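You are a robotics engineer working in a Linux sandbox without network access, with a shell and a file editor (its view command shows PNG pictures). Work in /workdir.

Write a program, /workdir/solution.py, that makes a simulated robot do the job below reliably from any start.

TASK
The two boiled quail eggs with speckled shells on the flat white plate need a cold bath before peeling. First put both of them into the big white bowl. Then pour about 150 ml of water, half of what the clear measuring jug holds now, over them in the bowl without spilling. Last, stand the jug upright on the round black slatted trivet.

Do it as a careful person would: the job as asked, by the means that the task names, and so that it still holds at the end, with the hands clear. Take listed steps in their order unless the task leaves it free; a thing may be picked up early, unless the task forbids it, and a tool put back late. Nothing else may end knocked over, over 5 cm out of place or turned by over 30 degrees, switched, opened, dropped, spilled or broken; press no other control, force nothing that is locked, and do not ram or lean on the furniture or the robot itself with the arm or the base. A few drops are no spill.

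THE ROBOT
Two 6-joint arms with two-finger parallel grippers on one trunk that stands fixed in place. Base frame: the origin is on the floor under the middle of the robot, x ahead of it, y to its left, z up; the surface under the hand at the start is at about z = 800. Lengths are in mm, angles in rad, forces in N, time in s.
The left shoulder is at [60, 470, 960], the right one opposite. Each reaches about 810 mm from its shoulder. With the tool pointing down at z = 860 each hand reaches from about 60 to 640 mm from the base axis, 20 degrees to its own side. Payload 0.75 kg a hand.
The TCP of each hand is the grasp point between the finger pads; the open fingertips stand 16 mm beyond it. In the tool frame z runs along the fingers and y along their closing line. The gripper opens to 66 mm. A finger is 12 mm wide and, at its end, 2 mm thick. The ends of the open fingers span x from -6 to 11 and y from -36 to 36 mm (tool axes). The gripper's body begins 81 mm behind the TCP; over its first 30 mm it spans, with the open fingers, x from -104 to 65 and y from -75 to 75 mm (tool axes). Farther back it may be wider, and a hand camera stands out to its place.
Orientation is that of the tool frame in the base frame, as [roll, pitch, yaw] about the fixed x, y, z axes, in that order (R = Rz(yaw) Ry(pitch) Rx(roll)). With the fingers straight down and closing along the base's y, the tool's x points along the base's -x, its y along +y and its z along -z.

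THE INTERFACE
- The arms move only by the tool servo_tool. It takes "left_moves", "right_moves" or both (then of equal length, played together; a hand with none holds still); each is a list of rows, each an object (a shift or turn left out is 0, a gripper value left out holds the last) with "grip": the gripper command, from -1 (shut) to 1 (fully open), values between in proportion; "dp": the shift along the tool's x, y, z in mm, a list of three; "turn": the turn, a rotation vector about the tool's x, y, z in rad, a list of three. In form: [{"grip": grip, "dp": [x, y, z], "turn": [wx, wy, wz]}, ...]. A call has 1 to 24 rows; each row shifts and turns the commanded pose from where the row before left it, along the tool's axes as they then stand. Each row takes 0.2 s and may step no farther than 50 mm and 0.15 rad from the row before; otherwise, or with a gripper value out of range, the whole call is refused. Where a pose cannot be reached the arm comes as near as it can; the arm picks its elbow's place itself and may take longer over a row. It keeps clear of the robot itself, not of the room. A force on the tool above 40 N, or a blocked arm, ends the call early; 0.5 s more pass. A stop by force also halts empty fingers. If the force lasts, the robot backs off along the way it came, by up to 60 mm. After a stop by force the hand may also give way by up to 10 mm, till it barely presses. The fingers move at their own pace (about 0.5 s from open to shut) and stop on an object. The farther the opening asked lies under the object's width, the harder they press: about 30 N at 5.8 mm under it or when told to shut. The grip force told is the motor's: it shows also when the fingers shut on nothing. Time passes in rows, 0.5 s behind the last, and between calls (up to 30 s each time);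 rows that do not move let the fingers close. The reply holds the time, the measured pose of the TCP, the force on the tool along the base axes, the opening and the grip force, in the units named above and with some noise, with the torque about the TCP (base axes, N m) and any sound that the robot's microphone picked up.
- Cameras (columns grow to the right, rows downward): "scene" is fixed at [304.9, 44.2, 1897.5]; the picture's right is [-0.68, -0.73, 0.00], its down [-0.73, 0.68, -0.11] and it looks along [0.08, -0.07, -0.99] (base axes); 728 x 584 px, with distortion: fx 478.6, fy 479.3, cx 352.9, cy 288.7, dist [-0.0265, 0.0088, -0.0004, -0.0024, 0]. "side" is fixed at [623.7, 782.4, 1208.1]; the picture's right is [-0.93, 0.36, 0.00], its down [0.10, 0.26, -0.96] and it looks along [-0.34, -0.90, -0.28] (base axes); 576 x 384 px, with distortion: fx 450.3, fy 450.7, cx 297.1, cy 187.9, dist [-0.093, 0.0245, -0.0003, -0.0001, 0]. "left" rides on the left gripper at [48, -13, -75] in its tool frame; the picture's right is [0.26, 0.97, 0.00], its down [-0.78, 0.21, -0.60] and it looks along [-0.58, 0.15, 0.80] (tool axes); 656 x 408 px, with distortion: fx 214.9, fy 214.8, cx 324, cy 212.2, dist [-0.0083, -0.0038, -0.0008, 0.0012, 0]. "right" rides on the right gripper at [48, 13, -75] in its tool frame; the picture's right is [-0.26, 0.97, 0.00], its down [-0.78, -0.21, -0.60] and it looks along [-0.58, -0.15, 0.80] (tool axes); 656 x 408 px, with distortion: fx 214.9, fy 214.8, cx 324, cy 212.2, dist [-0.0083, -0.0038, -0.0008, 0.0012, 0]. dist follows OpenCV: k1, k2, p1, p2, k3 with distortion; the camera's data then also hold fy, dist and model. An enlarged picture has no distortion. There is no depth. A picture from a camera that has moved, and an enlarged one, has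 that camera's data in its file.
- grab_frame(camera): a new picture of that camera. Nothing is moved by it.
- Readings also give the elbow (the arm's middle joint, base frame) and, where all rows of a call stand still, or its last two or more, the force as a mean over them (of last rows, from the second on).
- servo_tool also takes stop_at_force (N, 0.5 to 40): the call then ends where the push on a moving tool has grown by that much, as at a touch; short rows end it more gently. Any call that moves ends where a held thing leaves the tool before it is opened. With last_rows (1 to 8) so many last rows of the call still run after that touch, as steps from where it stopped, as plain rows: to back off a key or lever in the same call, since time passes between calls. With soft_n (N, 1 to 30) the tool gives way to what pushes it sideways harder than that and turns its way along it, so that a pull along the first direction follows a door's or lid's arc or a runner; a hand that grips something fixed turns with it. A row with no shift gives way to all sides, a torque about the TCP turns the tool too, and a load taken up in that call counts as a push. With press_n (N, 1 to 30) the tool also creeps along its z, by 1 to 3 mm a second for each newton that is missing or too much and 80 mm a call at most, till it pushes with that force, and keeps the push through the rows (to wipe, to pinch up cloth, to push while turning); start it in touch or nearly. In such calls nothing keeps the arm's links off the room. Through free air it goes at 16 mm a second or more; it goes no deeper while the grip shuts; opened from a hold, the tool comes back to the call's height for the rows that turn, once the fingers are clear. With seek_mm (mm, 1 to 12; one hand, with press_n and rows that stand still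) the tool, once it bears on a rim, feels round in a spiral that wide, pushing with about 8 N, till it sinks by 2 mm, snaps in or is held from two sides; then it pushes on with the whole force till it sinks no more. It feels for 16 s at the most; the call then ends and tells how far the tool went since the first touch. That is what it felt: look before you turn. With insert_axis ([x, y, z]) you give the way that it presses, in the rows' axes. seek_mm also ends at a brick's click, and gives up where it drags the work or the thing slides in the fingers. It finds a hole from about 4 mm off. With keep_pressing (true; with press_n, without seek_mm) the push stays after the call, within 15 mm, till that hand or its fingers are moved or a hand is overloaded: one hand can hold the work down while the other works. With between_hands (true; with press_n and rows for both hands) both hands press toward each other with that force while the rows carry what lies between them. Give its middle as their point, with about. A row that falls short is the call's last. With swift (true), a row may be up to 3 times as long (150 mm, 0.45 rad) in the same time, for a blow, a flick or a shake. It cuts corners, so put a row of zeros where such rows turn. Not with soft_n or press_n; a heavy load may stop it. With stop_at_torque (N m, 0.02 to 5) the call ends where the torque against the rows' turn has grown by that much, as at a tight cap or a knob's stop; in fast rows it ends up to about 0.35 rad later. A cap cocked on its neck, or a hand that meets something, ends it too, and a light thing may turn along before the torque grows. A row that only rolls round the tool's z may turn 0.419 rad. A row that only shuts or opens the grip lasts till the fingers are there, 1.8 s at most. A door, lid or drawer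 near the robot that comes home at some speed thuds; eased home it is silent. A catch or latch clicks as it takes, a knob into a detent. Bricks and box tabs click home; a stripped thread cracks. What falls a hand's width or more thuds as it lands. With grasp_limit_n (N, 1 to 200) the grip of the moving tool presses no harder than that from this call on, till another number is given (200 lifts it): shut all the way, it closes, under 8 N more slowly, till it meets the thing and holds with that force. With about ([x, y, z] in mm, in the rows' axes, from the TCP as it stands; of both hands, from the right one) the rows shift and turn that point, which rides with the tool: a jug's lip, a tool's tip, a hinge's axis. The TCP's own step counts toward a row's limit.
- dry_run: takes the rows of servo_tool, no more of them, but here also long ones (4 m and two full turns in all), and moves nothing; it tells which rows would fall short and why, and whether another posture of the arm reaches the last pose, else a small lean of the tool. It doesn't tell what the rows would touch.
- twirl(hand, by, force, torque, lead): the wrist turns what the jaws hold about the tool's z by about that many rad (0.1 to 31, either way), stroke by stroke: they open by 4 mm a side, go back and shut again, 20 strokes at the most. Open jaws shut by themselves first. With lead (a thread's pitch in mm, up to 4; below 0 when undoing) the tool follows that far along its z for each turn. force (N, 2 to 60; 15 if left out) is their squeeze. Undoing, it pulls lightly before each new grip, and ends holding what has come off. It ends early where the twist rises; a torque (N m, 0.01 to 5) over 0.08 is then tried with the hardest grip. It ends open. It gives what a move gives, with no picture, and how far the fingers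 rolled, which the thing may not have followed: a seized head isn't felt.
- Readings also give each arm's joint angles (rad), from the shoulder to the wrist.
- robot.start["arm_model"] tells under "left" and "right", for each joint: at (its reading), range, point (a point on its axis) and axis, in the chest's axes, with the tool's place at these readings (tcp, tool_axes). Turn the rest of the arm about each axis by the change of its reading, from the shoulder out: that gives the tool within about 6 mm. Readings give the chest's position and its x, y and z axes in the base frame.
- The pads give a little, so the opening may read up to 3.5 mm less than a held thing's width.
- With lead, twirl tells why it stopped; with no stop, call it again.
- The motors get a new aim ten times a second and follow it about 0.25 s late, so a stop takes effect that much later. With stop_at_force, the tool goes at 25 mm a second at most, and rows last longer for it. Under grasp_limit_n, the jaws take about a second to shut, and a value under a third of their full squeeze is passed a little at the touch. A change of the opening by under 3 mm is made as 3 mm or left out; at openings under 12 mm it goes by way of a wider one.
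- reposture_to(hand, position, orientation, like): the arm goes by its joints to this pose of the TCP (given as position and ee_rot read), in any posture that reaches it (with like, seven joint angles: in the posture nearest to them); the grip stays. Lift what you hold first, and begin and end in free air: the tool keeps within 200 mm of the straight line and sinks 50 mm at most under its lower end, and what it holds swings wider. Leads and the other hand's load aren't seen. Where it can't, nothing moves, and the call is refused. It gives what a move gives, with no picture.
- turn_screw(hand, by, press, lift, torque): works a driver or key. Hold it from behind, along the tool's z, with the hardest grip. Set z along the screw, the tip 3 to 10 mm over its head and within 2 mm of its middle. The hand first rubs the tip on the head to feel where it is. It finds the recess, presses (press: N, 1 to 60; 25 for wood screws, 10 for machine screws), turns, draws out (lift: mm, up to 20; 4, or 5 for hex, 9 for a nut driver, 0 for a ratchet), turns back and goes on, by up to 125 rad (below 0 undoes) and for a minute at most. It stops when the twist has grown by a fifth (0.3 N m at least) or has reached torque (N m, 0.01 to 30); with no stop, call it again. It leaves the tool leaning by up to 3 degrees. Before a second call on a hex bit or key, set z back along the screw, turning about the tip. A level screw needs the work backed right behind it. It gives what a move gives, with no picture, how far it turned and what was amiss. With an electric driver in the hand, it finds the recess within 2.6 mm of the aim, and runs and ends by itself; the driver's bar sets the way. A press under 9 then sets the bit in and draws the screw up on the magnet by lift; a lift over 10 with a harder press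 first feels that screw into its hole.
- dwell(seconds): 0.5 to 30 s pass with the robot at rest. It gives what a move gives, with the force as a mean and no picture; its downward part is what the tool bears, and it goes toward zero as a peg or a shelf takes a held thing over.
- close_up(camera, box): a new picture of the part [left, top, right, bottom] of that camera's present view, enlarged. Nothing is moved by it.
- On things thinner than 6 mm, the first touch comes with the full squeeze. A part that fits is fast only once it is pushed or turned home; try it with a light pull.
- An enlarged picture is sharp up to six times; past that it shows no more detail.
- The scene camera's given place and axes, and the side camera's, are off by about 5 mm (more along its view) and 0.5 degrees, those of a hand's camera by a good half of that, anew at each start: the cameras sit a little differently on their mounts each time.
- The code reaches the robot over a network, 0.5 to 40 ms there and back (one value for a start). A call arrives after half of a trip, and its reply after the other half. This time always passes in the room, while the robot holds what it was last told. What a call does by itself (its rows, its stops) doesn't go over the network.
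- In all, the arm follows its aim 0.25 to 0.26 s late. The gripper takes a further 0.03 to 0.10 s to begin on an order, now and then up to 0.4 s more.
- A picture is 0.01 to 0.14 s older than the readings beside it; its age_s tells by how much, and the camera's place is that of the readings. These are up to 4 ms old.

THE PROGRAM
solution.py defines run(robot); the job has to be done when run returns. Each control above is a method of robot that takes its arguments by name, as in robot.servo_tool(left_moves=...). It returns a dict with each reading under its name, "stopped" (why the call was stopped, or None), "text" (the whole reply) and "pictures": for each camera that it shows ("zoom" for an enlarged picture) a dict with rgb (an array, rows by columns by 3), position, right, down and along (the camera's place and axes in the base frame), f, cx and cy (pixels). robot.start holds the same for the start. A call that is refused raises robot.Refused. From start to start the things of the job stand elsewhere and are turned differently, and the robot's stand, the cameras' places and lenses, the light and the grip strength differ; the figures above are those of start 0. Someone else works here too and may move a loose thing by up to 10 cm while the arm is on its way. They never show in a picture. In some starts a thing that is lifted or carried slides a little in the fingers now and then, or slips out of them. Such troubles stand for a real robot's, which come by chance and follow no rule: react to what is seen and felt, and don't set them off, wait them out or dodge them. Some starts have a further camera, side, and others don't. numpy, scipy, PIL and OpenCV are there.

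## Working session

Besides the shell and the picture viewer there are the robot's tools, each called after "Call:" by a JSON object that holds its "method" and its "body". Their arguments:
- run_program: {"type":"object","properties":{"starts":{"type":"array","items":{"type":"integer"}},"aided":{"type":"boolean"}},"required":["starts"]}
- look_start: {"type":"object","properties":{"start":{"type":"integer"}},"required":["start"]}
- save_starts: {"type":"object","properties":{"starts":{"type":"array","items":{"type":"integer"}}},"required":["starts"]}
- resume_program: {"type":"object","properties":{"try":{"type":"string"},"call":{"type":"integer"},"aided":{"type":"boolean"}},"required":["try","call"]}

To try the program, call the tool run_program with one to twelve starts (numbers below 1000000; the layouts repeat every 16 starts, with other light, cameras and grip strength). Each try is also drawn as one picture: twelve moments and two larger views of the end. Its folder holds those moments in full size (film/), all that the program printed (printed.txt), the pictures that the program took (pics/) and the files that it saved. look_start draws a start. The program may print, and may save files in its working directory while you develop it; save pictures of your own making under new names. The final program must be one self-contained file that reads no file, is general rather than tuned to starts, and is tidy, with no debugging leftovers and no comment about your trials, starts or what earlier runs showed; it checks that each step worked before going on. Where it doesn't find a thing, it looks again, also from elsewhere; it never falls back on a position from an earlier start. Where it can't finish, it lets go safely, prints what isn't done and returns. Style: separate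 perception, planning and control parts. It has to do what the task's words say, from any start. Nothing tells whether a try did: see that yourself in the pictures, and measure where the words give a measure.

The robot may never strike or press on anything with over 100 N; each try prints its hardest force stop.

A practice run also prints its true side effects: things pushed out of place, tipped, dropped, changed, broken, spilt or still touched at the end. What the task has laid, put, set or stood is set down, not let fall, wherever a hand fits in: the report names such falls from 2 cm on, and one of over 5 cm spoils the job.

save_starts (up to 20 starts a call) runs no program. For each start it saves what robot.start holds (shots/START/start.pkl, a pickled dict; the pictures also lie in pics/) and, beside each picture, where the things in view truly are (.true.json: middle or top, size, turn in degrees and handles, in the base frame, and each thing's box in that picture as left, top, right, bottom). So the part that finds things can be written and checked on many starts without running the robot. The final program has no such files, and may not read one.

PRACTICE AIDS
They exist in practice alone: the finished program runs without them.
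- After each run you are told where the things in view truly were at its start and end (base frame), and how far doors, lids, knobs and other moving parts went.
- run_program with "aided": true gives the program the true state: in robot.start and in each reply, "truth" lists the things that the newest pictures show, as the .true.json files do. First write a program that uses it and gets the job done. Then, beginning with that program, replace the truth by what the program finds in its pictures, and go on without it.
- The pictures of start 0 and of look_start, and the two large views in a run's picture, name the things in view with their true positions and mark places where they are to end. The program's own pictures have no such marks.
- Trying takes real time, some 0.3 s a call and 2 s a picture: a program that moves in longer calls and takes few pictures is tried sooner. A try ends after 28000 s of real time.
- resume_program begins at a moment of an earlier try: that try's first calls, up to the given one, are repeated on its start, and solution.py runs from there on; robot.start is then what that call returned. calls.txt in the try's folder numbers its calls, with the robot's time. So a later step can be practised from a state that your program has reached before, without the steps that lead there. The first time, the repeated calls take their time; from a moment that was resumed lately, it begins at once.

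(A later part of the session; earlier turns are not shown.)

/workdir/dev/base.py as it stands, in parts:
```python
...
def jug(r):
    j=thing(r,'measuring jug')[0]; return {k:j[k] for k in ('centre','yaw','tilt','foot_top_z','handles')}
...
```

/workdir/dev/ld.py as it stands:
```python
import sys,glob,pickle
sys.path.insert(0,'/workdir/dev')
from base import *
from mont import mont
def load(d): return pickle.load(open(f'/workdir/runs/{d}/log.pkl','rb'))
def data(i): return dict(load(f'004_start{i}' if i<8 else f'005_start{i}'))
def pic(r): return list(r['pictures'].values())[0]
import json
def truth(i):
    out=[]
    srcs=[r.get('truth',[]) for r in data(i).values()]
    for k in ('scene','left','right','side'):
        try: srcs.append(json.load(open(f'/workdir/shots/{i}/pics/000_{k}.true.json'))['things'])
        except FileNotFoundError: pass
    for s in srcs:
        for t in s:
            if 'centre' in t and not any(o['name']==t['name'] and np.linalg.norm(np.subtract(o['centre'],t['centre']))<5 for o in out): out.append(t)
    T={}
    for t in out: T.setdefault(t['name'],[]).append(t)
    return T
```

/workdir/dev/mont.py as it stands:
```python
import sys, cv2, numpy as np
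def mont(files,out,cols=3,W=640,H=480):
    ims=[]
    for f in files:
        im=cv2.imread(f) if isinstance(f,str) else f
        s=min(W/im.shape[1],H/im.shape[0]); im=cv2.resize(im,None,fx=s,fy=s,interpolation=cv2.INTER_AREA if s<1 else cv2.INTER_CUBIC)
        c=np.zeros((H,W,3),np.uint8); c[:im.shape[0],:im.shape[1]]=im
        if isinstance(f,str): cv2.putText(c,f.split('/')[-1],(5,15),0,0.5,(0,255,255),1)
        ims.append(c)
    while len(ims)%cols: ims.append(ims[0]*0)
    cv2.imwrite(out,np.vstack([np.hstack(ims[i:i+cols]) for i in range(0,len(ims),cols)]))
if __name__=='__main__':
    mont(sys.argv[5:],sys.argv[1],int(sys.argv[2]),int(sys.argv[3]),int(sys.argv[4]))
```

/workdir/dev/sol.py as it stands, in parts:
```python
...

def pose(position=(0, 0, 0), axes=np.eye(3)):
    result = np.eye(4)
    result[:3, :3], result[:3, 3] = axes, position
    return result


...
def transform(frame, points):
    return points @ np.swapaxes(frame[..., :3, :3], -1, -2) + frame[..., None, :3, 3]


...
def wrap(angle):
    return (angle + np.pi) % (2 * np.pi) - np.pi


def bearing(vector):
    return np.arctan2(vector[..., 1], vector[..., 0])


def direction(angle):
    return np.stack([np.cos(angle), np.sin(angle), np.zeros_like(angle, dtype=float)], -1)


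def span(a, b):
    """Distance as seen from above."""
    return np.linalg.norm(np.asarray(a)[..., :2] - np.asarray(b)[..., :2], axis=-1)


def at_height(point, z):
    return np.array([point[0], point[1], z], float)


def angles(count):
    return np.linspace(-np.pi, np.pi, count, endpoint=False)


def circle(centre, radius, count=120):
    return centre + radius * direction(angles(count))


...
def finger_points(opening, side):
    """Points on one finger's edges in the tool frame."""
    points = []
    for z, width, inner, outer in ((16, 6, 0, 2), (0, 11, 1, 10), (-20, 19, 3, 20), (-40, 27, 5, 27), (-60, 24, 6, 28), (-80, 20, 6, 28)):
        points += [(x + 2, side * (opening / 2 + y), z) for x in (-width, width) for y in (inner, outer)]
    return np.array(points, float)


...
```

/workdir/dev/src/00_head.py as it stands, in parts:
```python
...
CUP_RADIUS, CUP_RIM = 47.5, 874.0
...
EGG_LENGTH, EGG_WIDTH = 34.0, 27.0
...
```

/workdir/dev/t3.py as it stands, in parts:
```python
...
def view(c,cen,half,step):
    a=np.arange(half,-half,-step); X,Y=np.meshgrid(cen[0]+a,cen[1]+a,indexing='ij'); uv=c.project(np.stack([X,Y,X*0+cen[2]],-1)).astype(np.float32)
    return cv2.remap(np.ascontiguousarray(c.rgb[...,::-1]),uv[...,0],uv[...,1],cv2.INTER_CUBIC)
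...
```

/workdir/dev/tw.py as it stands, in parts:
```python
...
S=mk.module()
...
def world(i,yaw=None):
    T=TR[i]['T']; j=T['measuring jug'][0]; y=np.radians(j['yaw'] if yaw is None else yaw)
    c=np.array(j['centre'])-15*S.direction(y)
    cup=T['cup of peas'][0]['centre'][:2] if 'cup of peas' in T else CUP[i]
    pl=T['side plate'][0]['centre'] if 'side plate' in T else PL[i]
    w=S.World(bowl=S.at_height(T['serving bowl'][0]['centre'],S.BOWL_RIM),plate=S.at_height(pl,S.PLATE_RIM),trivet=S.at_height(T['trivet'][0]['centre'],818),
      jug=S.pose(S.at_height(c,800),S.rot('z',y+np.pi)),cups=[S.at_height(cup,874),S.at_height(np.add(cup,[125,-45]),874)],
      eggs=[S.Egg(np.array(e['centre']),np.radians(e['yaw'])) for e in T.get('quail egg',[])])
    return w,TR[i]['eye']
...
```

```bash
cd /workdir/dev; cat > src/20_perception.py <<'E'
# ---------------------------------------------------------------------------------------------
# Perception
# ---------------------------------------------------------------------------------------------

WORK_MIDDLE, WORK_HALF = np.array([520.0, 0.0, 0.0]), (330, 680)


class View:
    """A picture and its camera. What is hidden or outside the picture reads as NaN."""

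    def __init__(self, picture):
        self.rgb = np.array(picture['rgb'], np.float32)
        self.eye = np.array(picture['position'], float)
        u, _, vt = np.linalg.svd(np.array([picture[k] for k in ('right', 'down', 'along')], float).T)
        self.axes = u @ vt
        self.focal = np.array([picture['f'], picture.get('fy', picture['f'])], float)
        self.middle = np.array([picture['cx'], picture['cy']], float)
        self.dist = picture.get('dist', np.zeros(5))
        self.size = np.array(self.rgb.shape[1::-1])

    @property
    def tone(self):
        return np.log(self.rgb.mean(2) + 10)

    @property
    def yellow(self):
        return np.log(self.rgb[..., :2].mean(2) + 20) - np.log(self.rgb[..., 2] + 20)

    @property
    def cyan(self):
        return np.log(self.rgb[..., 1:].mean(2) + 20) - np.log(self.rgb[..., 0] + 20)

    def project(self, points):
        local = (points - self.eye) @ self.axes
        flat = local[..., :2] / np.maximum(local[..., 2:], 1.0)
        x, y = flat[..., 0], flat[..., 1]
        k1, k2, p1, p2, k3 = self.dist
        r2 = np.minimum(x * x + y * y, 4.0)
        gain = 1 + r2 * (k1 + r2 * (k2 + r2 * k3))
        bent = np.stack([x * gain + 2 * p1 * x * y + p2 * (r2 + 2 * x * x),
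                         y * gain + 2 * p2 * x * y + p1 * (r2 + 2 * y * y)], -1)
        return bent * self.focal + self.middle

    def pixels_per_mm(self, point):
        return self.focal[0] / ((point - self.eye) @ self.axes[:, 2])

    def box_around(self, points):
        """The part of the picture that holds the points, in the picture's own proportions."""
        pixels = self.project(points)
        low, high = pixels.min(0), pixels.max(0)
        half = min(((high - low) / self.size).max(), 1.0) * self.size / 2
        middle = np.clip((low + high) / 2, half, self.size - half)
        return [int(v) for v in (*(middle - half), *(middle + half))]

    def hide(self, points):
        """Blanks out the convex body that has these corners."""
        hull = cv2.convexHull(np.clip(self.project(points), -1e4, 1e4).astype(np.int32))
        mask = cv2.fillConvexPoly(np.zeros(self.rgb.shape[:2], np.uint8), hull, 1)
        grow = 2 * int(self.focal[0] / 45) + 1
        self.rgb[cv2.dilate(mask, np.ones((grow, grow), np.uint8)) > 0] = np.nan


def sample(image, pixels):
    return map_coordinates(image, [pixels[..., 1], pixels[..., 0]], order=1, cval=np.nan)


def blur(image, sigma):
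    return cv2.GaussianBlur(image, (0, 0), max(sigma, 0.3))


class Chart:
    """A level plane as it looks from straight above, on a grid in mm."""

    def __init__(self, view, image, centre, half, step):
        xs, ys = (np.arange(-h, h + step / 2, step) for h in np.broadcast_to(half, 2))
        self.step = step
        self.points = centre + np.stack([*np.meshgrid(xs, ys, indexing='ij'), np.zeros((len(xs), len(ys)))], -1)
        self.image = sample(blur(image, 0.4 * step * view.pixels_per_mm(centre)), view.project(self.points))

    def rings(self, radii, rate, count=60):
        """For each cell the mean, over all directions, of `rate` of the values found at those distances."""
        pad = int(max(radii) / self.step) + 2
        wide = np.pad(self.image, pad, constant_values=np.nan)
        rows, columns = self.image.shape
        total = np.zeros_like(self.image)
        for way in direction(angles(count))[:, :2]:
            cells = pad + np.rint(np.outer(radii, way) / self.step).astype(int)
            total += np.nan_to_num(rate(*(wide[i:i + rows, j:j + columns] for i, j in cells)))
        return total / count

    def peaks(self, score, apart, count):
        """The best places as (score, point), no two of them nearer than `apart`."""
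        score, found = np.nan_to_num(score, nan=-np.inf), []
        for _ in range(count):
            cell = np.unravel_index(score.argmax(), score.shape)
            found.append((score[cell], self.points[cell]))
            score = np.where(span(self.points, self.points[cell]) < apart, -np.inf, score)
        return found


def brighter_inside(limit):
    return lambda inner, outer: np.clip((inner - outer) / limit, -0.5, 1)


def bright_line(limit):
    return lambda inner, middle, outer: np.clip((middle - np.maximum(inner, outer)) / limit, -0.3, 1)


def normals_of(pixels):
    """Unit normals of a curve in a picture; outward for one that runs anticlockwise as seen from above."""
    along = np.gradient(pixels, axis=0)
    return np.stack([-along[:, 1], along[:, 0]], -1) / (np.linalg.norm(along, axis=-1, keepdims=True) + 1e-9)


def trace(image, pixels, reach, width, kind):
    """Looks across a curve for a 'drop' in brightness or a bright 'line'.

    Gives the best place by each point, the curve's normal there and the contrast (NaN where hidden).
    """
    normals = normals_of(pixels)
    step = width / 3
    offsets = np.arange(-int(reach / step) - 9, int(reach / step) + 10) * step
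    profile = sample(image, pixels[:, None] + offsets[:, None] * normals[:, None])
    order, gain = (1, 7.5) if kind == 'drop' else (2, 25.0)
    response = (-gain * gaussian_filter1d(profile, 3, axis=1, order=order, truncate=3))[:, 9:-9]
    best = np.nan_to_num(response, nan=-np.inf).argmax(1)
    contrast = np.where(np.isnan(response[:, response.shape[1] // 2]), np.nan, response[np.arange(len(best)), best])
    return pixels + offsets[9 + best, None] * normals, normals, contrast


@dataclass
class Fit:
    """A fitted shape: its parameters, the share of its outline in view and the share of that which matches."""
    values: np.ndarray
    seen: float
    matched: float


def fit_outline(view, image, outline, start, spread, reaches, width, kind, contrast):
    """Fits the parameters of `outline`, a curve in space, to a picture; `spread` is how far each may stray.

    `reaches` (how far to look, pass by pass) and `width` (the blur of the edge) are in mm.
    """
    start, spread = np.array(start, float), np.array(spread, float)
    values, scale = start, view.pixels_per_mm(outline(start).mean(0))
    width = max(width * scale, 0.8)
    for reach in reaches:
        found, normals, strength = trace(image, view.project(outline(values)), reach * scale, width, kind)
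        good, slack = strength > contrast, max(reach * scale / 6, width / 2)

        def misses(trial):
            return ((view.project(outline(trial)) - found) * normals).sum(1)[good] / slack

        def residuals(trial):
            miss = misses(trial)
            return np.r_[np.sign(miss) * np.sqrt(np.log1p(miss * miss)), (trial - start) / spread]

        values = least_squares(residuals, values, x_scale=spread, max_nfev=25).x
    seen = np.isfinite(strength)
    return Fit(values, seen.mean(), (abs(misses(values)) < 2).sum() / max(seen.sum(), 1))


def find_white_disc(view, radius, height, near=None):
    """The middle of the rim of a white dish, or None."""
    centre, half = (WORK_MIDDLE, WORK_HALF) if near is None else (near, radius + 150)
    chart = Chart(view, view.tone, at_height(centre, height), half, 3.0)
    white = np.nanpercentile(chart.image, 98)
    score = chart.rings([radius - 6, radius + 6], brighter_inside(0.4))
    for ring in (0.55, 0.85):
        score += chart.rings([ring * radius], lambda tone: np.clip(tone - white + 0.45, -0.5, 0.1), 24)
    for _, point in chart.peaks(score, radius / 2, 2):
        fit = fit_outline(view, view.tone, lambda v: circle(point + v, radius), (0, 0, 0), (20, 20, 6), (10, 5, 4), 2, 'drop', 0.2)
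        inside = sample(view.tone, view.project(circle(point, 0.8 * radius)))
        if fit.seen * fit.matched > 0.4 and abs(fit.values[2]) < 30 and np.nanpercentile(inside, 65) > white - 0.4:
            return level_with(view, point + fit.values, height)
    return None


def level_with(view, point, height):
    """The point at that height which the camera sees in the same place."""
    return view.eye + (point - view.eye) * (height - view.eye[2]) / (point[2] - view.eye[2])


def find_cups(view):
    """The middles of the rims of the cups that stand about."""
    chart = Chart(view, np.log(view.rgb.max(2) + 10), at_height(WORK_MIDDLE, CUP_RIM), WORK_HALF, 2.5)
    score = chart.rings([CUP_RADIUS - 4, CUP_RADIUS + 5], brighter_inside(0.4))
    return [point for value, point in chart.peaks(score, 60, 4) if value > 0.55]


def trivet_guesses(view):
    """Places with stripes of the trivet's pitch, the likeliest first."""
    chart = Chart(view, view.tone, at_height(WORK_MIDDLE, TRIVET_TOP), WORK_HALF, 3.0)
    filled = np.where(np.isnan(chart.image), np.nanmedian(chart.image), chart.image)
    detail = np.clip(filled - blur(filled, 3), -0.2, 0.2)
    best = np.zeros(detail.shape)
    for way in direction(np.linspace(0, np.pi, 30, endpoint=False)):
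        phase = 2 * np.pi * (chart.points @ way) / SLAT_PITCH
        best = np.maximum(best, np.hypot(blur(detail * np.cos(phase), 13), blur(detail * np.sin(phase), 13)))
    return [point for value, point in chart.peaks(best, TRIVET_RADIUS, 2) if value > 0.015]


def fit_trivet(view, guess):
    """The middle of the trivet's top from a close picture, by its ring; or None."""
    chart = Chart(view, view.tone, guess, TRIVET_RADIUS + 40, 1.0)
    radii = TRIVET_RADIUS + np.array([-12, -5, 2])
    score = chart.rings(radii, lambda inner, ring, outer: np.clip((ring - inner) / 0.3, -0.3, 1) + np.clip((ring - outer) / 0.3, -0.3, 1), 90)
    value, point = chart.peaks(score, 1, 1)[0]
    return point if value > 0.45 else None


def rim_outline(jug, count=150):
    turn = angles(count)
    radius = JUG_RADIUS + SPOUT_LENGTH * np.exp(-(turn / 0.314) ** 2)
    return transform(jug, radius[:, None] * direction(turn) + JUG_HEIGHT * UP)


def jug_guesses(view, foot=COUNTER):
    """Places with a thin bright ring above a pale disc of water, as the middle of the jug's rim."""
    rim = Chart(view, view.tone, at_height(WORK_MIDDLE, foot + JUG_HEIGHT), WORK_HALF, 2.0)
    water = Chart(view, view.tone, at_height(WORK_MIDDLE, foot + 35), WORK_HALF, 2.0)
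    disc = water.rings([46, 55], brighter_inside(0.15), 40)
    score = rim.rings(JUG_RADIUS + np.array([-4, 0, 4]), bright_line(0.08)) + 0.5 * cv2.dilate(disc, np.ones((7, 7), np.uint8))
    return [point for _, point in rim.peaks(score, 50, 5)]


def fit_jug(view, guess, reach=20):
    """The pose of an upright jug from a close picture, given roughly the middle of its rim; or None."""
    chart = Chart(view, view.tone, guess, JUG_RADIUS + reach + 5, 0.8)
    score = chart.rings(JUG_RADIUS + np.array([-2.4, 0, 2.4]), bright_line(0.08), 90)
    foot = chart.peaks(score, 1, 1)[0][1] - JUG_HEIGHT * UP
    tone, scale = view.tone, view.pixels_per_mm(guess)

    def spout_score(yaw):
        rim = view.project(rim_outline(pose(foot, rot('z', yaw)), 240))
        return np.nansum(np.clip(trace(tone, rim, 0.8 * scale, 0.7 * scale, 'line')[2], 0, 0.08))

    yaw = max(angles(72), key=spout_score)
    fit = fit_outline(view, tone, lambda v: rim_outline(pose(foot + v[:3], rot('z', v[3]))), (0, 0, 0, yaw),
                      (5, 5, 15, 0.2), (2.5, 1.5, 1.5), 0.7, 'line', 0.03)
    if fit.seen < 0.6 or fit.matched < 0.55:
        return None
    rim = level_with(view, foot + fit.values[:3] + JUG_HEIGHT * UP, guess[2])
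    return pose(rim - JUG_HEIGHT * UP, rot('z', fit.values[3]))


def egg_outline(view, centre, yaw, count=48):
    """The curve in space along which the camera sees the edge of a lying egg."""
    shape = rot('z', yaw) * np.array([EGG_LENGTH, EGG_WIDTH, EGG_WIDTH]) / 2
    toward = np.linalg.solve(shape, view.eye - centre)
    toward /= np.linalg.norm(toward)
    first = np.cross(toward, [0, 1, 0.01])
    first /= np.linalg.norm(first)
    return centre + direction(angles(count))[:, :2] @ np.array([first, np.cross(toward, first)]) @ shape.T


def find_eggs(view, middle, radius):
    """The eggs that lie on something white within `radius` of `middle`, at its height: yellowish blobs."""
    yellow = view.yellow
    chart = Chart(view, yellow, middle, radius + 30, 1.5)
    score = chart.rings([8, 22], lambda inner, outer: np.clip((inner - outer) / 0.1, -1, 1), 24)
    bright = Chart(view, view.tone, middle, radius + 30, 1.5).image
    score[(span(chart.points, middle) > radius) | ~(blur(bright, 4) > np.nanpercentile(bright, 90) - 1.0)] = 0
    eggs = []
    for value, point in chart.peaks(score, 24, 4):
        if value > 0.5:
            fits = [fit_outline(view, yellow, lambda v: egg_outline(view, point + v[:3] * (1, 1, 0), v[3]), (0, 0, 0, yaw),
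                                (6, 6, 1, 2), (5, 3, 2), 1.0, 'drop', 0.04) for yaw in (0, 1.05, 2.1)]
            fit = max(fits, key=lambda fit: fit.matched)
            if fit.seen * fit.matched > 0.4:
                eggs.append(Egg(point + fit.values[:3] * (1, 1, 0), fit.values[3]))
    return eggs


def finger_points(opening, side):
    """Points on one finger's edges in the tool frame."""
    sections = ((16, 6, 0, 2), (0, 11, 1, 10), (-20, 19, 3, 20), (-40, 27, 5, 27), (-60, 24, 6, 28), (-80, 20, 6, 28))
    return np.array([(2 + x, side * (opening / 2 + y), z)
                     for z, width, inner, outer in sections for x in (-width, width) for y in (inner, outer)], float)


E
cat > t5.py <<'E'
from tw import *
from ld import data,pic
import time
np.set_printoptions(precision=1,suppress=True,linewidth=200)
for i in range(16):
    w,eye=world(i); d=data(i); v=S.View(pic(d['scene'])); t=time.time()
    b=S.find_white_disc(v,S.BOWL_RADIUS,S.BOWL_RIM); p=S.find_white_disc(v,S.PLATE_RADIUS,S.PLATE_RIM); t1=time.time()
    e=lambda a,b: None if a is None else (a-b)[:2]
    cups=S.find_cups(v); tg=S.trivet_guesses(v); tr=S.fit_trivet(S.View(pic(d['trivet'])),tg[0]); t2=time.time()
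    jg=S.jug_guesses(v); t3=time.time(); j=S.fit_jug(S.View(pic(d['measuring jug'])),jg[0]); t4=time.time()
    eggs=S.find_eggs(S.View(pic(d['side plate'])),S.at_height(p,819),88)
    print(i,'bowl',e(b,w.bowl),'plate',e(p,w.plate),'cups',[round(min(S.span(c,x) for x in w.cups)) for c in cups],'triv',[round(S.span(x,w.trivet)) for x in tg],e(tr,w.trivet),'jug',[round(S.span(x,w.jug[:3,3])) for x in jg[:2]],
      None if j is None else (e(j[:3,3],w.jug[:3,3]),round(np.degrees(S.wrap(S.bearing(j[:3,0])-S.bearing(w.jug[:3,0]))),1)),
      'eggs',[min(((round(S.span(x.centre,y.centre)),round(np.degrees(S.wrap(2*(x.yaw-y.yaw))/2))) for y in w.eggs),default=None) for x in eggs],np.diff([t,t1,t2,t3,t4,time.time()]))
E
python t5.py
```

```text
0 bowl [ 7.6 -0.1] plate [ 4.8 -2.4] cups [9, 12, 782, 236] triv [5, 501] [1. 4.] jug [10, 264] (array([10.1,  1.9]), np.float64(92.0)) eggs [(5, 0), (4, 18)] [0.2 0.9 0.2 0.1 0.3]
1 bowl [-7.8 -0.2] plate [-9.3 -0.1] cups [9, 9, 268, 169] triv [10, 86] [-11.   2.] jug [6, 164] (array([-5.3,  1.1]), np.float64(-115.9)) eggs [] [0.2 0.8 0.2 0.1 0. ]
2 bowl [-5.1 -1.2] plate [-2.2 -2.6] cups [10, 202, 657, 688] triv [8, 97] [-9. -4.] jug [8, 206] (array([-6.8, -0.5]), np.float64(107.2)) eggs [(3, 1)] [0.1 0.8 0.1 0.1 0.2]
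3 bowl [0.1 7.3] plate [1.7 8.1] cups [10, 8, 784] triv [5, 95] [0. 8.] jug [6, 199] (array([0.7, 8. ]), np.float64(-42.3)) eggs [(9, -3), (9, 9)] [0.1 0.9 0.2 0.1 0.4]
4 bowl [-1.2 -5.9] plate [-1.5 -5.7] cups [2, 2] triv [6, 93] [-1. -2.] jug [6, 203] (array([ 0. , -5.4]), np.float64(75.4)) eggs [(6, -11), (5, -9)] [0.1 0.9 0.1 0.1 0.3]
5 bowl [3.  5.3] plate [3.9 7.8] cups [5, 5, 702, 190] triv [7, 93] [3. 6.] jug [4, 190] (array([2.4, 2.5]), np.float64(11.0)) eggs [(7, -3), (8, 0)] [0.2 0.9 0.2 0.1 0.3]
6 bowl [-6.5 -2.3] plate [-6.1 -4. ] cups [10, 12, 214] triv [9, 95] [-11.  -2.] jug [6, 200] (array([-5.8, -0.8]), np.float64(23.2)) eggs [(7, 1)] [0.1 0.8 0.1 0.1 0.2]
7 bowl [4.  1.9] plate [5.8 3.6] cups [4, 182, 222] triv [6, 88] [5. 1.] jug [3, 198] (array([3.4, 0.6]), np.float64(-89.9)) eggs [(8, -3), (7, 11)] [0.1 0.8 0.1 0.1 0.3]
8 bowl [11.4  0. ] plate [11.4 -0.4] cups [10, 11, 193, 670] triv [11, 92] [9. 2.] jug [13, 219] (array([13.8,  0.8]), np.float64(52.9)) eggs [(12, 14), (12, 1)] [0.1 0.8 0.1 0.1 0.3]
9 bowl [-12.5   0.9] plate [-12.2   2.2] cups [10, 10] triv [11, 87] [-12.   2.] jug [13, 275] (array([-10.8,  -0.4]), np.float64(-149.8)) eggs [(11, -11)] [0.1 0.8 0.2 0.1 0.2]
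10 bowl [-4.6 -5.8] plate [-3.8 -7.5] cups [8, 10] triv [8, 98] [-9. -3.] jug [7, 147] (array([-5.6, -2.7]), np.float64(98.1)) eggs [] [0.1 0.8 0.1 0.1 0. ]
11 bowl [-1.9 -1.8] plate [-1.7 -0.5] cups [6, 6, 203, 696] triv [4, 86] [-4. -1.] jug [3, 205] (array([-1.3, -2.4]), np.float64(-102.6)) eggs [(2, -9), (2, 11)] [0.1 0.8 0.1 0.1 0.3]
12 bowl [1.9 0.3] plate [ 1.5 -2. ] cups [8, 8, 189] triv [4, 87] [-3.  4.] jug [5, 191] (array([2.7, 3.4]), np.float64(-158.4)) eggs [(1, 23), (3, -26)] [0.1 0.9 0.2 0.1 0.3]
13 bowl [  4.4 -11.7] plate [  3.9 -12.4] cups [9, 11] triv [10, 96] [ 3. -9.] jug [13, 181] (array([  5.9, -10.5]), np.float64(-76.4)) eggs [(13, -4)] [0.1 0.9 0.2 0.1 0.2]
14 bowl [6.5 3.2] plate [7.6 5.2] cups [8, 8, 801, 180] triv [10, 80] [10.  4.] jug [6, 204] (array([7.1, 1.3]), np.float64(136.5)) eggs [(10, -10), (10, 10)] [0.2 0.9 0.2 0.1 0.3]
15 bowl [-10.1   3.9] plate [-11.1   6.1] cups [8, 9, 259, 164] triv [9, 92] [-8.  6.] jug [10, 295] (array([-8.4,  2. ]), np.float64(147.3)) eggs [(11, 5), (12, 8)] [0.2 0.9 0.2 0.1 0.4]
```

```bash
cd /workdir/dev; cat > t6.py <<'E'
from tw import *
from ld import data,pic,mont
import cv2
np.set_printoptions(precision=2,suppress=True,linewidth=200)
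w,eye=world(0); d=data(0); v=S.View(pic(d['measuring jug'])); 
foot=w.jug[:3,3]+[10.1,1.9,0]; sc=v.pixels_per_mm(foot)
r=S.trace(v.tone,v.project(S.rim_outline(S.pose(foot,w.jug[:3,:3]),240)),.8*sc,.7*sc,'line')[2]; print(sc,r[::6])
ims=[]
for i in (0,4,7,8,12,14):
    w,eye=world(i); d=data(i); v=S.View(pic(d['side plate']))
    eggs=S.find_eggs(v,S.at_height(w.plate,819),95)
    for e in eggs:
        c=v.project(e.centre).astype(int); 
        for im in (v.rgb[...,::-1].astype(np.uint8).copy(), cv2.cvtColor(np.clip((v.yellow-np.median(v.yellow))*500+60,0,255).astype(np.uint8),cv2.COLOR_GRAY2BGR)):
            for p in v.project(S.egg_outline(v,e.centre,e.yaw)): cv2.circle(im,tuple(p.round().astype(int)),0,(0,0,255),-1)
            ims.append(im[max(0,c[1]-70):c[1]+70,max(0,c[0]-70):c[0]+70])
mont(ims,'m.png',6,300,300)
E
python t6.py
```

```text
2.03314188476445 [0.36 0.55 0.81 0.88 0.52 0.48 0.5  0.91 0.94 0.88 0.59 0.59 0.58 0.48 0.55 0.58 0.56 0.57 0.43 0.46 0.42 0.8  0.44 0.63 0.56 0.61 0.68 0.98 1.04 1.01 0.97 0.55 0.6  0.59 0.57 0.56 0.58 0.58 0.57
 0.42]
```

View /workdir/dev/m.png

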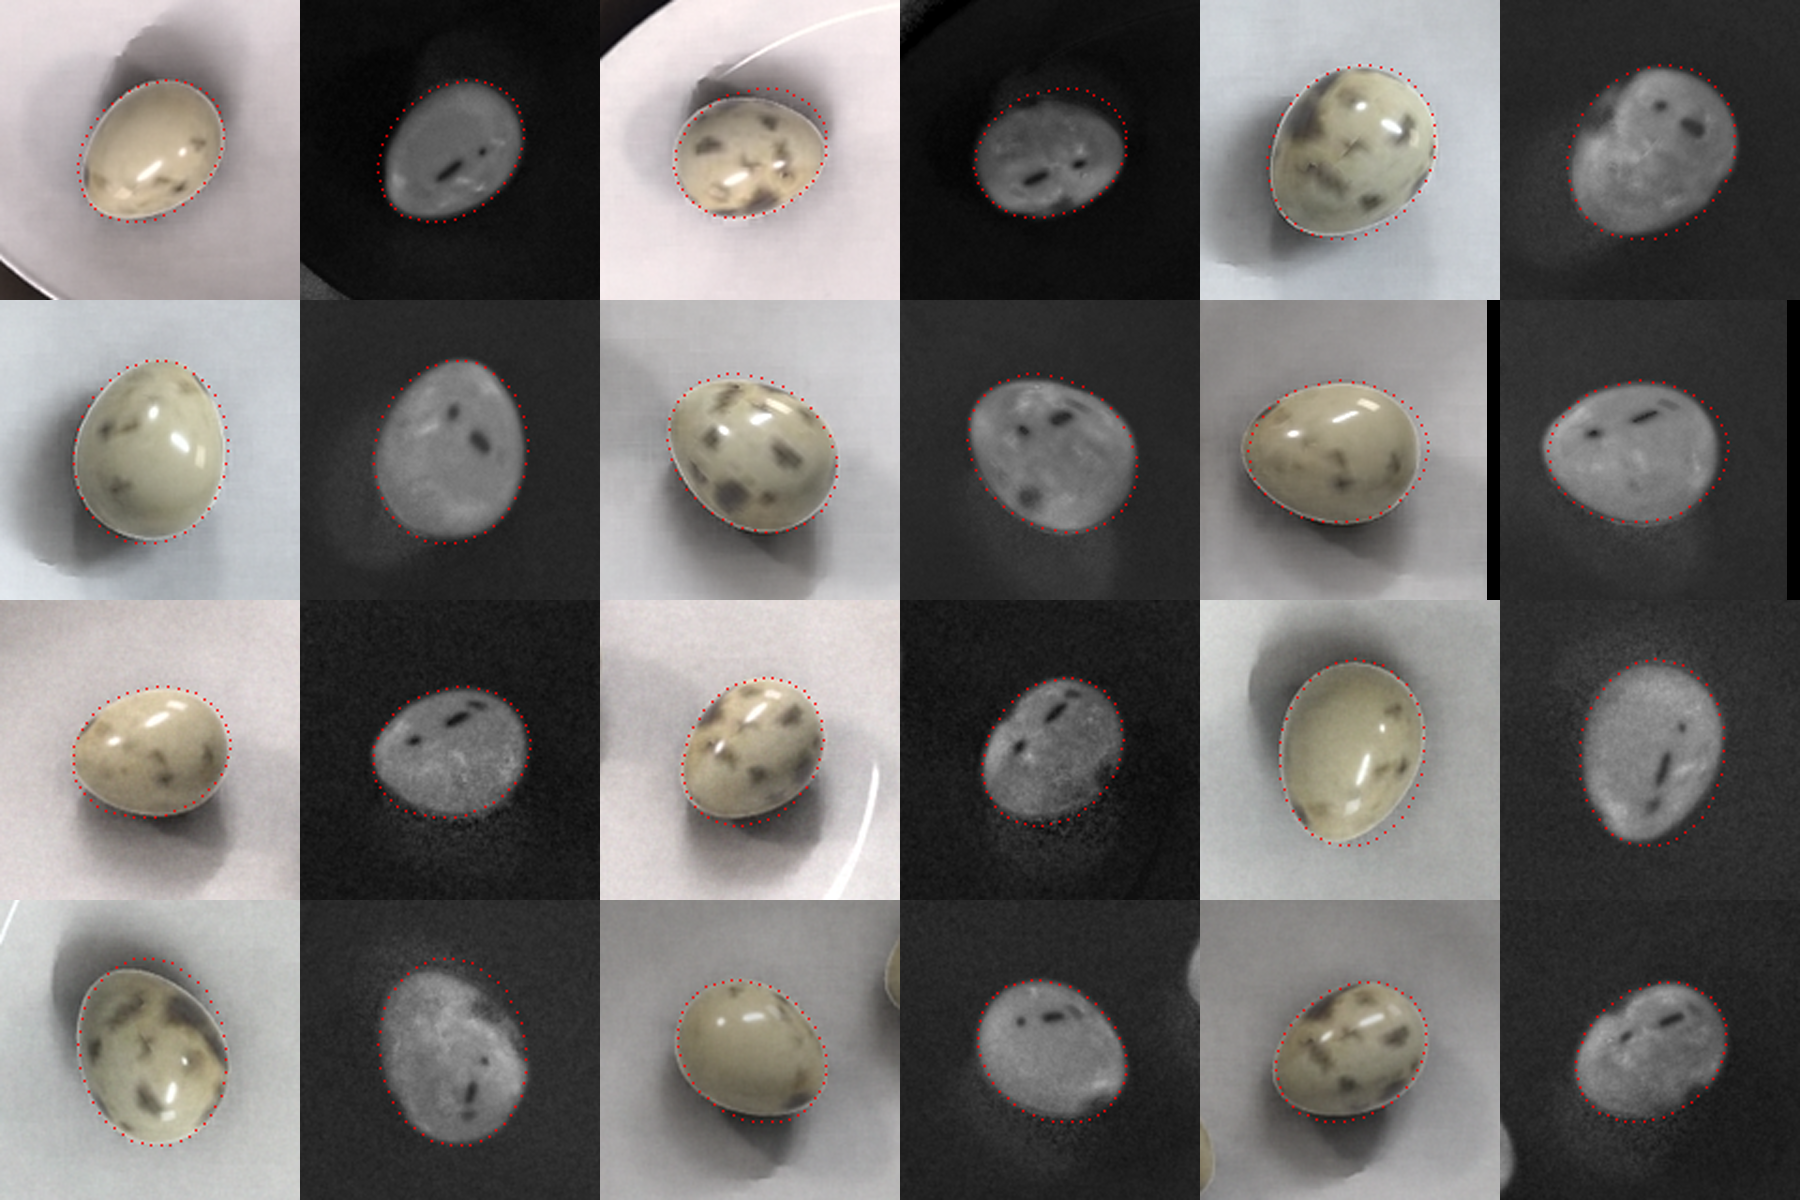

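```bash
cd /workdir/dev; python - <<'E'
import re
p='src/20_perception.py'; s=open(p).read()
s=s.replace("""    order, gain = (1, 7.5) if kind == 'drop' else (2, 25.0)
    response = (-gain * gaussian_filter1d(profile, 3, axis=1, order=order, truncate=3))[:, 9:-9]
""","""    response = correlate1d(profile, EDGE_KERNELS[kind], axis=1)[:, 9:-9]
""")
s=s.replace('''def trace(image''','''def balanced(kernel):
    """The kernel with its positive and its negative part each scaled to a sum of one."""
    return kernel / np.where(kernel > 0, kernel[kernel > 0].sum(), -kernel[kernel < 0].sum())


TAPS = np.linspace(-3, 3, 19)
EDGE_KERNELS = {'drop': balanced(-TAPS * np.exp(-TAPS ** 2 / 2)), 'line': balanced((1 - TAPS ** 2) * np.exp(-TAPS ** 2 / 2))}


def trace(image''')
a=s.index('def egg_outline'); b=s.index('def finger_points')
s=s[:a]+'''def find_eggs(view, middle, radius):
    """The eggs that lie on something white within `radius` of `middle`, at its height: yellowish blobs."""
    chart = Chart(view, view.yellow, middle, radius + 25, 0.7)
    tone = Chart(view, view.tone, middle, radius + 25, 0.7).image
    inside = (span(chart.points, middle) < radius + 12) & np.isfinite(tone)
    if inside.sum() < 2000:
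        return []
    white = np.percentile(tone[inside], 75)
    tint = blur(chart.image - np.median(chart.image[inside & (tone > white - 0.3)]), 1.0)
    lit = inside & (tone > white - 1.1)
    level = max(0.05, 0.5 * np.nanpercentile(tint[lit], 100 - 100 * 500 / lit.sum()))
    mask = cv2.morphologyEx((lit & (tint > level)).astype(np.uint8), cv2.MORPH_OPEN, np.ones((5, 5), np.uint8))
    eggs = []
    for contour in cv2.findContours(mask, cv2.RETR_EXTERNAL, cv2.CHAIN_APPROX_NONE)[0]:
        body = cv2.fillConvexPoly(np.zeros_like(mask), cv2.convexHull(contour), 1) > 0
        eggs += eggs_in_blob(view, chart.points[body], chart.step)
    return eggs


def eggs_in_blob(view, points, step):
    """No egg, one egg or two that touch, from the cells of a blob."""
    centre = points.mean(0)
    sight = (centre - view.eye) / np.linalg.norm(centre - view.eye)
    share = len(points) * step ** 2 * abs(sight[2]) / (np.pi / 4 * EGG_LENGTH * EGG_WIDTH)
    slant = direction(bearing(sight))
    upright = (points - centre) - np.outer((points - centre) @ slant, slant) * (1 - abs(sight[2]))
    spreads, axes = np.linalg.eigh(np.cov(upright[:, :2].T) + 1e-3 * np.eye(2))
    if 1.5 < share < 2.8 and spreads[1] > 2 * spreads[0]:
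        half = upright[:, :2] @ axes[:, 1] > 0
        return eggs_in_blob(view, points[half], step) + eggs_in_blob(view, points[~half], step)
    return [Egg(centre, bearing(axes[:, 1]))] if 0.45 < share < 1.5 and spreads[1] < 4 * spreads[0] else []


'''+s[b:]
s=s.replace('''def find_cups(view):
    """The middles of the rims of the cups that stand about."""
    chart = Chart(view, np.log(view.rgb.max(2) + 10), at_height(WORK_MIDDLE, CUP_RIM), WORK_HALF, 2.5)
    score = chart.rings([CUP_RADIUS - 4, CUP_RADIUS + 5], brighter_inside(0.4))
    return [point for value, point in chart.peaks(score, 60, 4) if value > 0.55]
''','''def find_cups(view):
    """The middles of the rims of the cups that stand about."""
    chart = Chart(view, np.log(view.rgb.max(2) + 10), at_height(WORK_MIDDLE, CUP_RIM), WORK_HALF, 2.5)
    score = chart.rings([CUP_RADIUS - 3, CUP_RADIUS + 6], brighter_inside(0.8))
    return [point for value, point in chart.peaks(score, 90, 4) if value > 0.55]
''')
open(p,'w').write(s)
p='src/00_head.py'; s=open(p).read(); s=s.replace('gaussian_filter1d','correlate1d'); open(p,'w').write(s)
E
python t5.py | sed 's/np.float64//g; s/array//g'
```

```text
0 bowl [ 7.6 -0.1] plate [ 4.8 -2.4] cups [12, 12] triv [5, 501] [1. 4.] jug [10, 264] (([10.2,  1.8]), (0.2)) eggs [(3, 4), (5, 4)] [0.2 0.9 0.2 0.1 0. ]
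1 bowl [-7.8 -0.2] plate [-9.3 -0.1] cups [6, 7] triv [10, 86] [-11.   2.] jug [6, 164] (([-5.7,  1.3]), (0.3)) eggs [(8, 48)] [0.2 0.9 0.2 0.1 0. ]
2 bowl [-5.1 -1.2] plate [-2.2 -2.6] cups [10, 202] triv [8, 97] [-9. -4.] jug [8, 206] (([-7.2, -0.7]), (-1.0)) eggs [(3, 1)] [0.1 0.9 0.1 0.1 0. ]
3 bowl [0.1 7.3] plate [1.7 8.1] cups [10, 8, 786] triv [5, 95] [0. 8.] jug [6, 199] (([0.6, 8.1]), (-0.6)) eggs [(9, -3), (9, 5)] [0.1 0.8 0.2 0.1 0. ]
4 bowl [-1.2 -5.9] plate [-1.5 -5.7] cups [2, 2] triv [6, 93] [-1. -2.] jug [6, 203] (([ 0.3, -5.7]), (-0.7)) eggs [(6, -2), (5, -1)] [0.1 0.8 0.1 0.1 0. ]
5 bowl [3.  5.3] plate [3.9 7.8] cups [5, 6, 702] triv [7, 93] [3. 6.] jug [4, 190] (([2.4, 2.5]), (0.6)) eggs [(8, -1), (7, 0)] [0.1 0.8 0.2 0.1 0. ]
6 bowl [-6.5 -2.3] plate [-6.1 -4. ] cups [10, 10, 214] triv [9, 95] [-11.  -2.] jug [6, 200] (([-5.7, -0.8]), (0.3)) eggs [(7, -2)] [0.1 0.8 0.1 0.1 0. ]
7 bowl [4.  1.9] plate [5.8 3.6] cups [2] triv [6, 88] [5. 1.] jug [3, 198] (([3.4, 0.7]), (-1.2)) eggs [(7, -4), (7, -3)] [0.1 0.8 0.1 0.1 0. ]
8 bowl [11.4  0. ] plate [11.4 -0.4] cups [13, 11] triv [11, 92] [9. 2.] jug [13, 219] (([13.7,  0.6]), (0.9)) eggs [(11, 4), (12, -1)] [0.2 0.8 0.2 0.1 0. ]
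9 bowl [-12.5   0.9] plate [-12.2   2.2] cups [10, 10] triv [11, 87] [-12.   2.] jug [13, 275] (([-11.6,  -0.3]), (0.8)) eggs [(12, 0)] [0.1 0.8 0.2 0.1 0. ]
10 bowl [-4.6 -5.8] plate [-3.8 -7.5] cups [8, 10] triv [8, 98] [-9. -3.] jug [7, 147] (([-6.1, -3. ]), (-0.9)) eggs [] [0.1 0.8 0.2 0.1 0. ]
11 bowl [-1.9 -1.8] plate [-1.7 -0.5] cups [2, 5] triv [4, 86] [-4. -1.] jug [3, 205] (([-1.3, -2.4]), (-0.8)) eggs [(2, 3), (3, -1)] [0.1 0.9 0.1 0.1 0. ]
12 bowl [1.9 0.3] plate [ 1.5 -2. ] cups [8, 8] triv [4, 87] [-3.  4.] jug [5, 191] (([2.5, 3.4]), (0.8)) eggs [(2, -6), (2, 1)] [0.2 0.9 0.2 0.1 0. ]
13 bowl [  4.4 -11.7] plate [  3.9 -12.4] cups [12, 12] triv [10, 96] [ 3. -9.] jug [13, 181] (([  5.6, -10.5]), (-0.3)) eggs [(14, 4)] [0.1 0.9 0.2 0.1 0. ]
14 bowl [6.5 3.2] plate [7.6 5.2] cups [8, 8] triv [10, 80] [10.  4.] jug [6, 204] (([6.8, 1. ]), (16.9)) eggs [(9, 2), (9, 0)] [0.2 0.9 0.2 0.1 0. ]
15 bowl [-10.1   3.9] plate [-11.1   6.1] cups [7, 9] triv [9, 92] [-8.  6.] jug [10, 295] (([-8.7,  1.9]), (-0.2)) eggs [(12, 1), (12, 0)] [0.2 0.9 0.1 0.1 0. ]
```

```bash
cd /workdir/dev; cat > t6.py <<'E'
from tw import *
from ld import data,pic,mont
import cv2
ims=[]
for i in (14,7,4,13,9,15):
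    w,eye=world(i); d=data(i); v=S.View(pic(d['measuring jug'])); f=S.View(pic(d['scene']))
    j=S.fit_jug(v,S.jug_guesses(f)[0])
    im=np.clip(255*(v.rgb[...,::-1]/255)**.7,0,255).astype(np.uint8).copy()
    for p in v.project(S.rim_outline(j,50)): cv2.circle(im,tuple(p.round().astype(int)),1,(0,0,255),-1)
    c=v.project(j[:3,3]+[0,0,110]).astype(int); ims.append(im[max(0,c[1]-250):c[1]+250,max(0,c[0]-250):c[0]+250])
mont(ims,'m.png',3,660,660)
E
python t6.py
```

```text
(no output)
```

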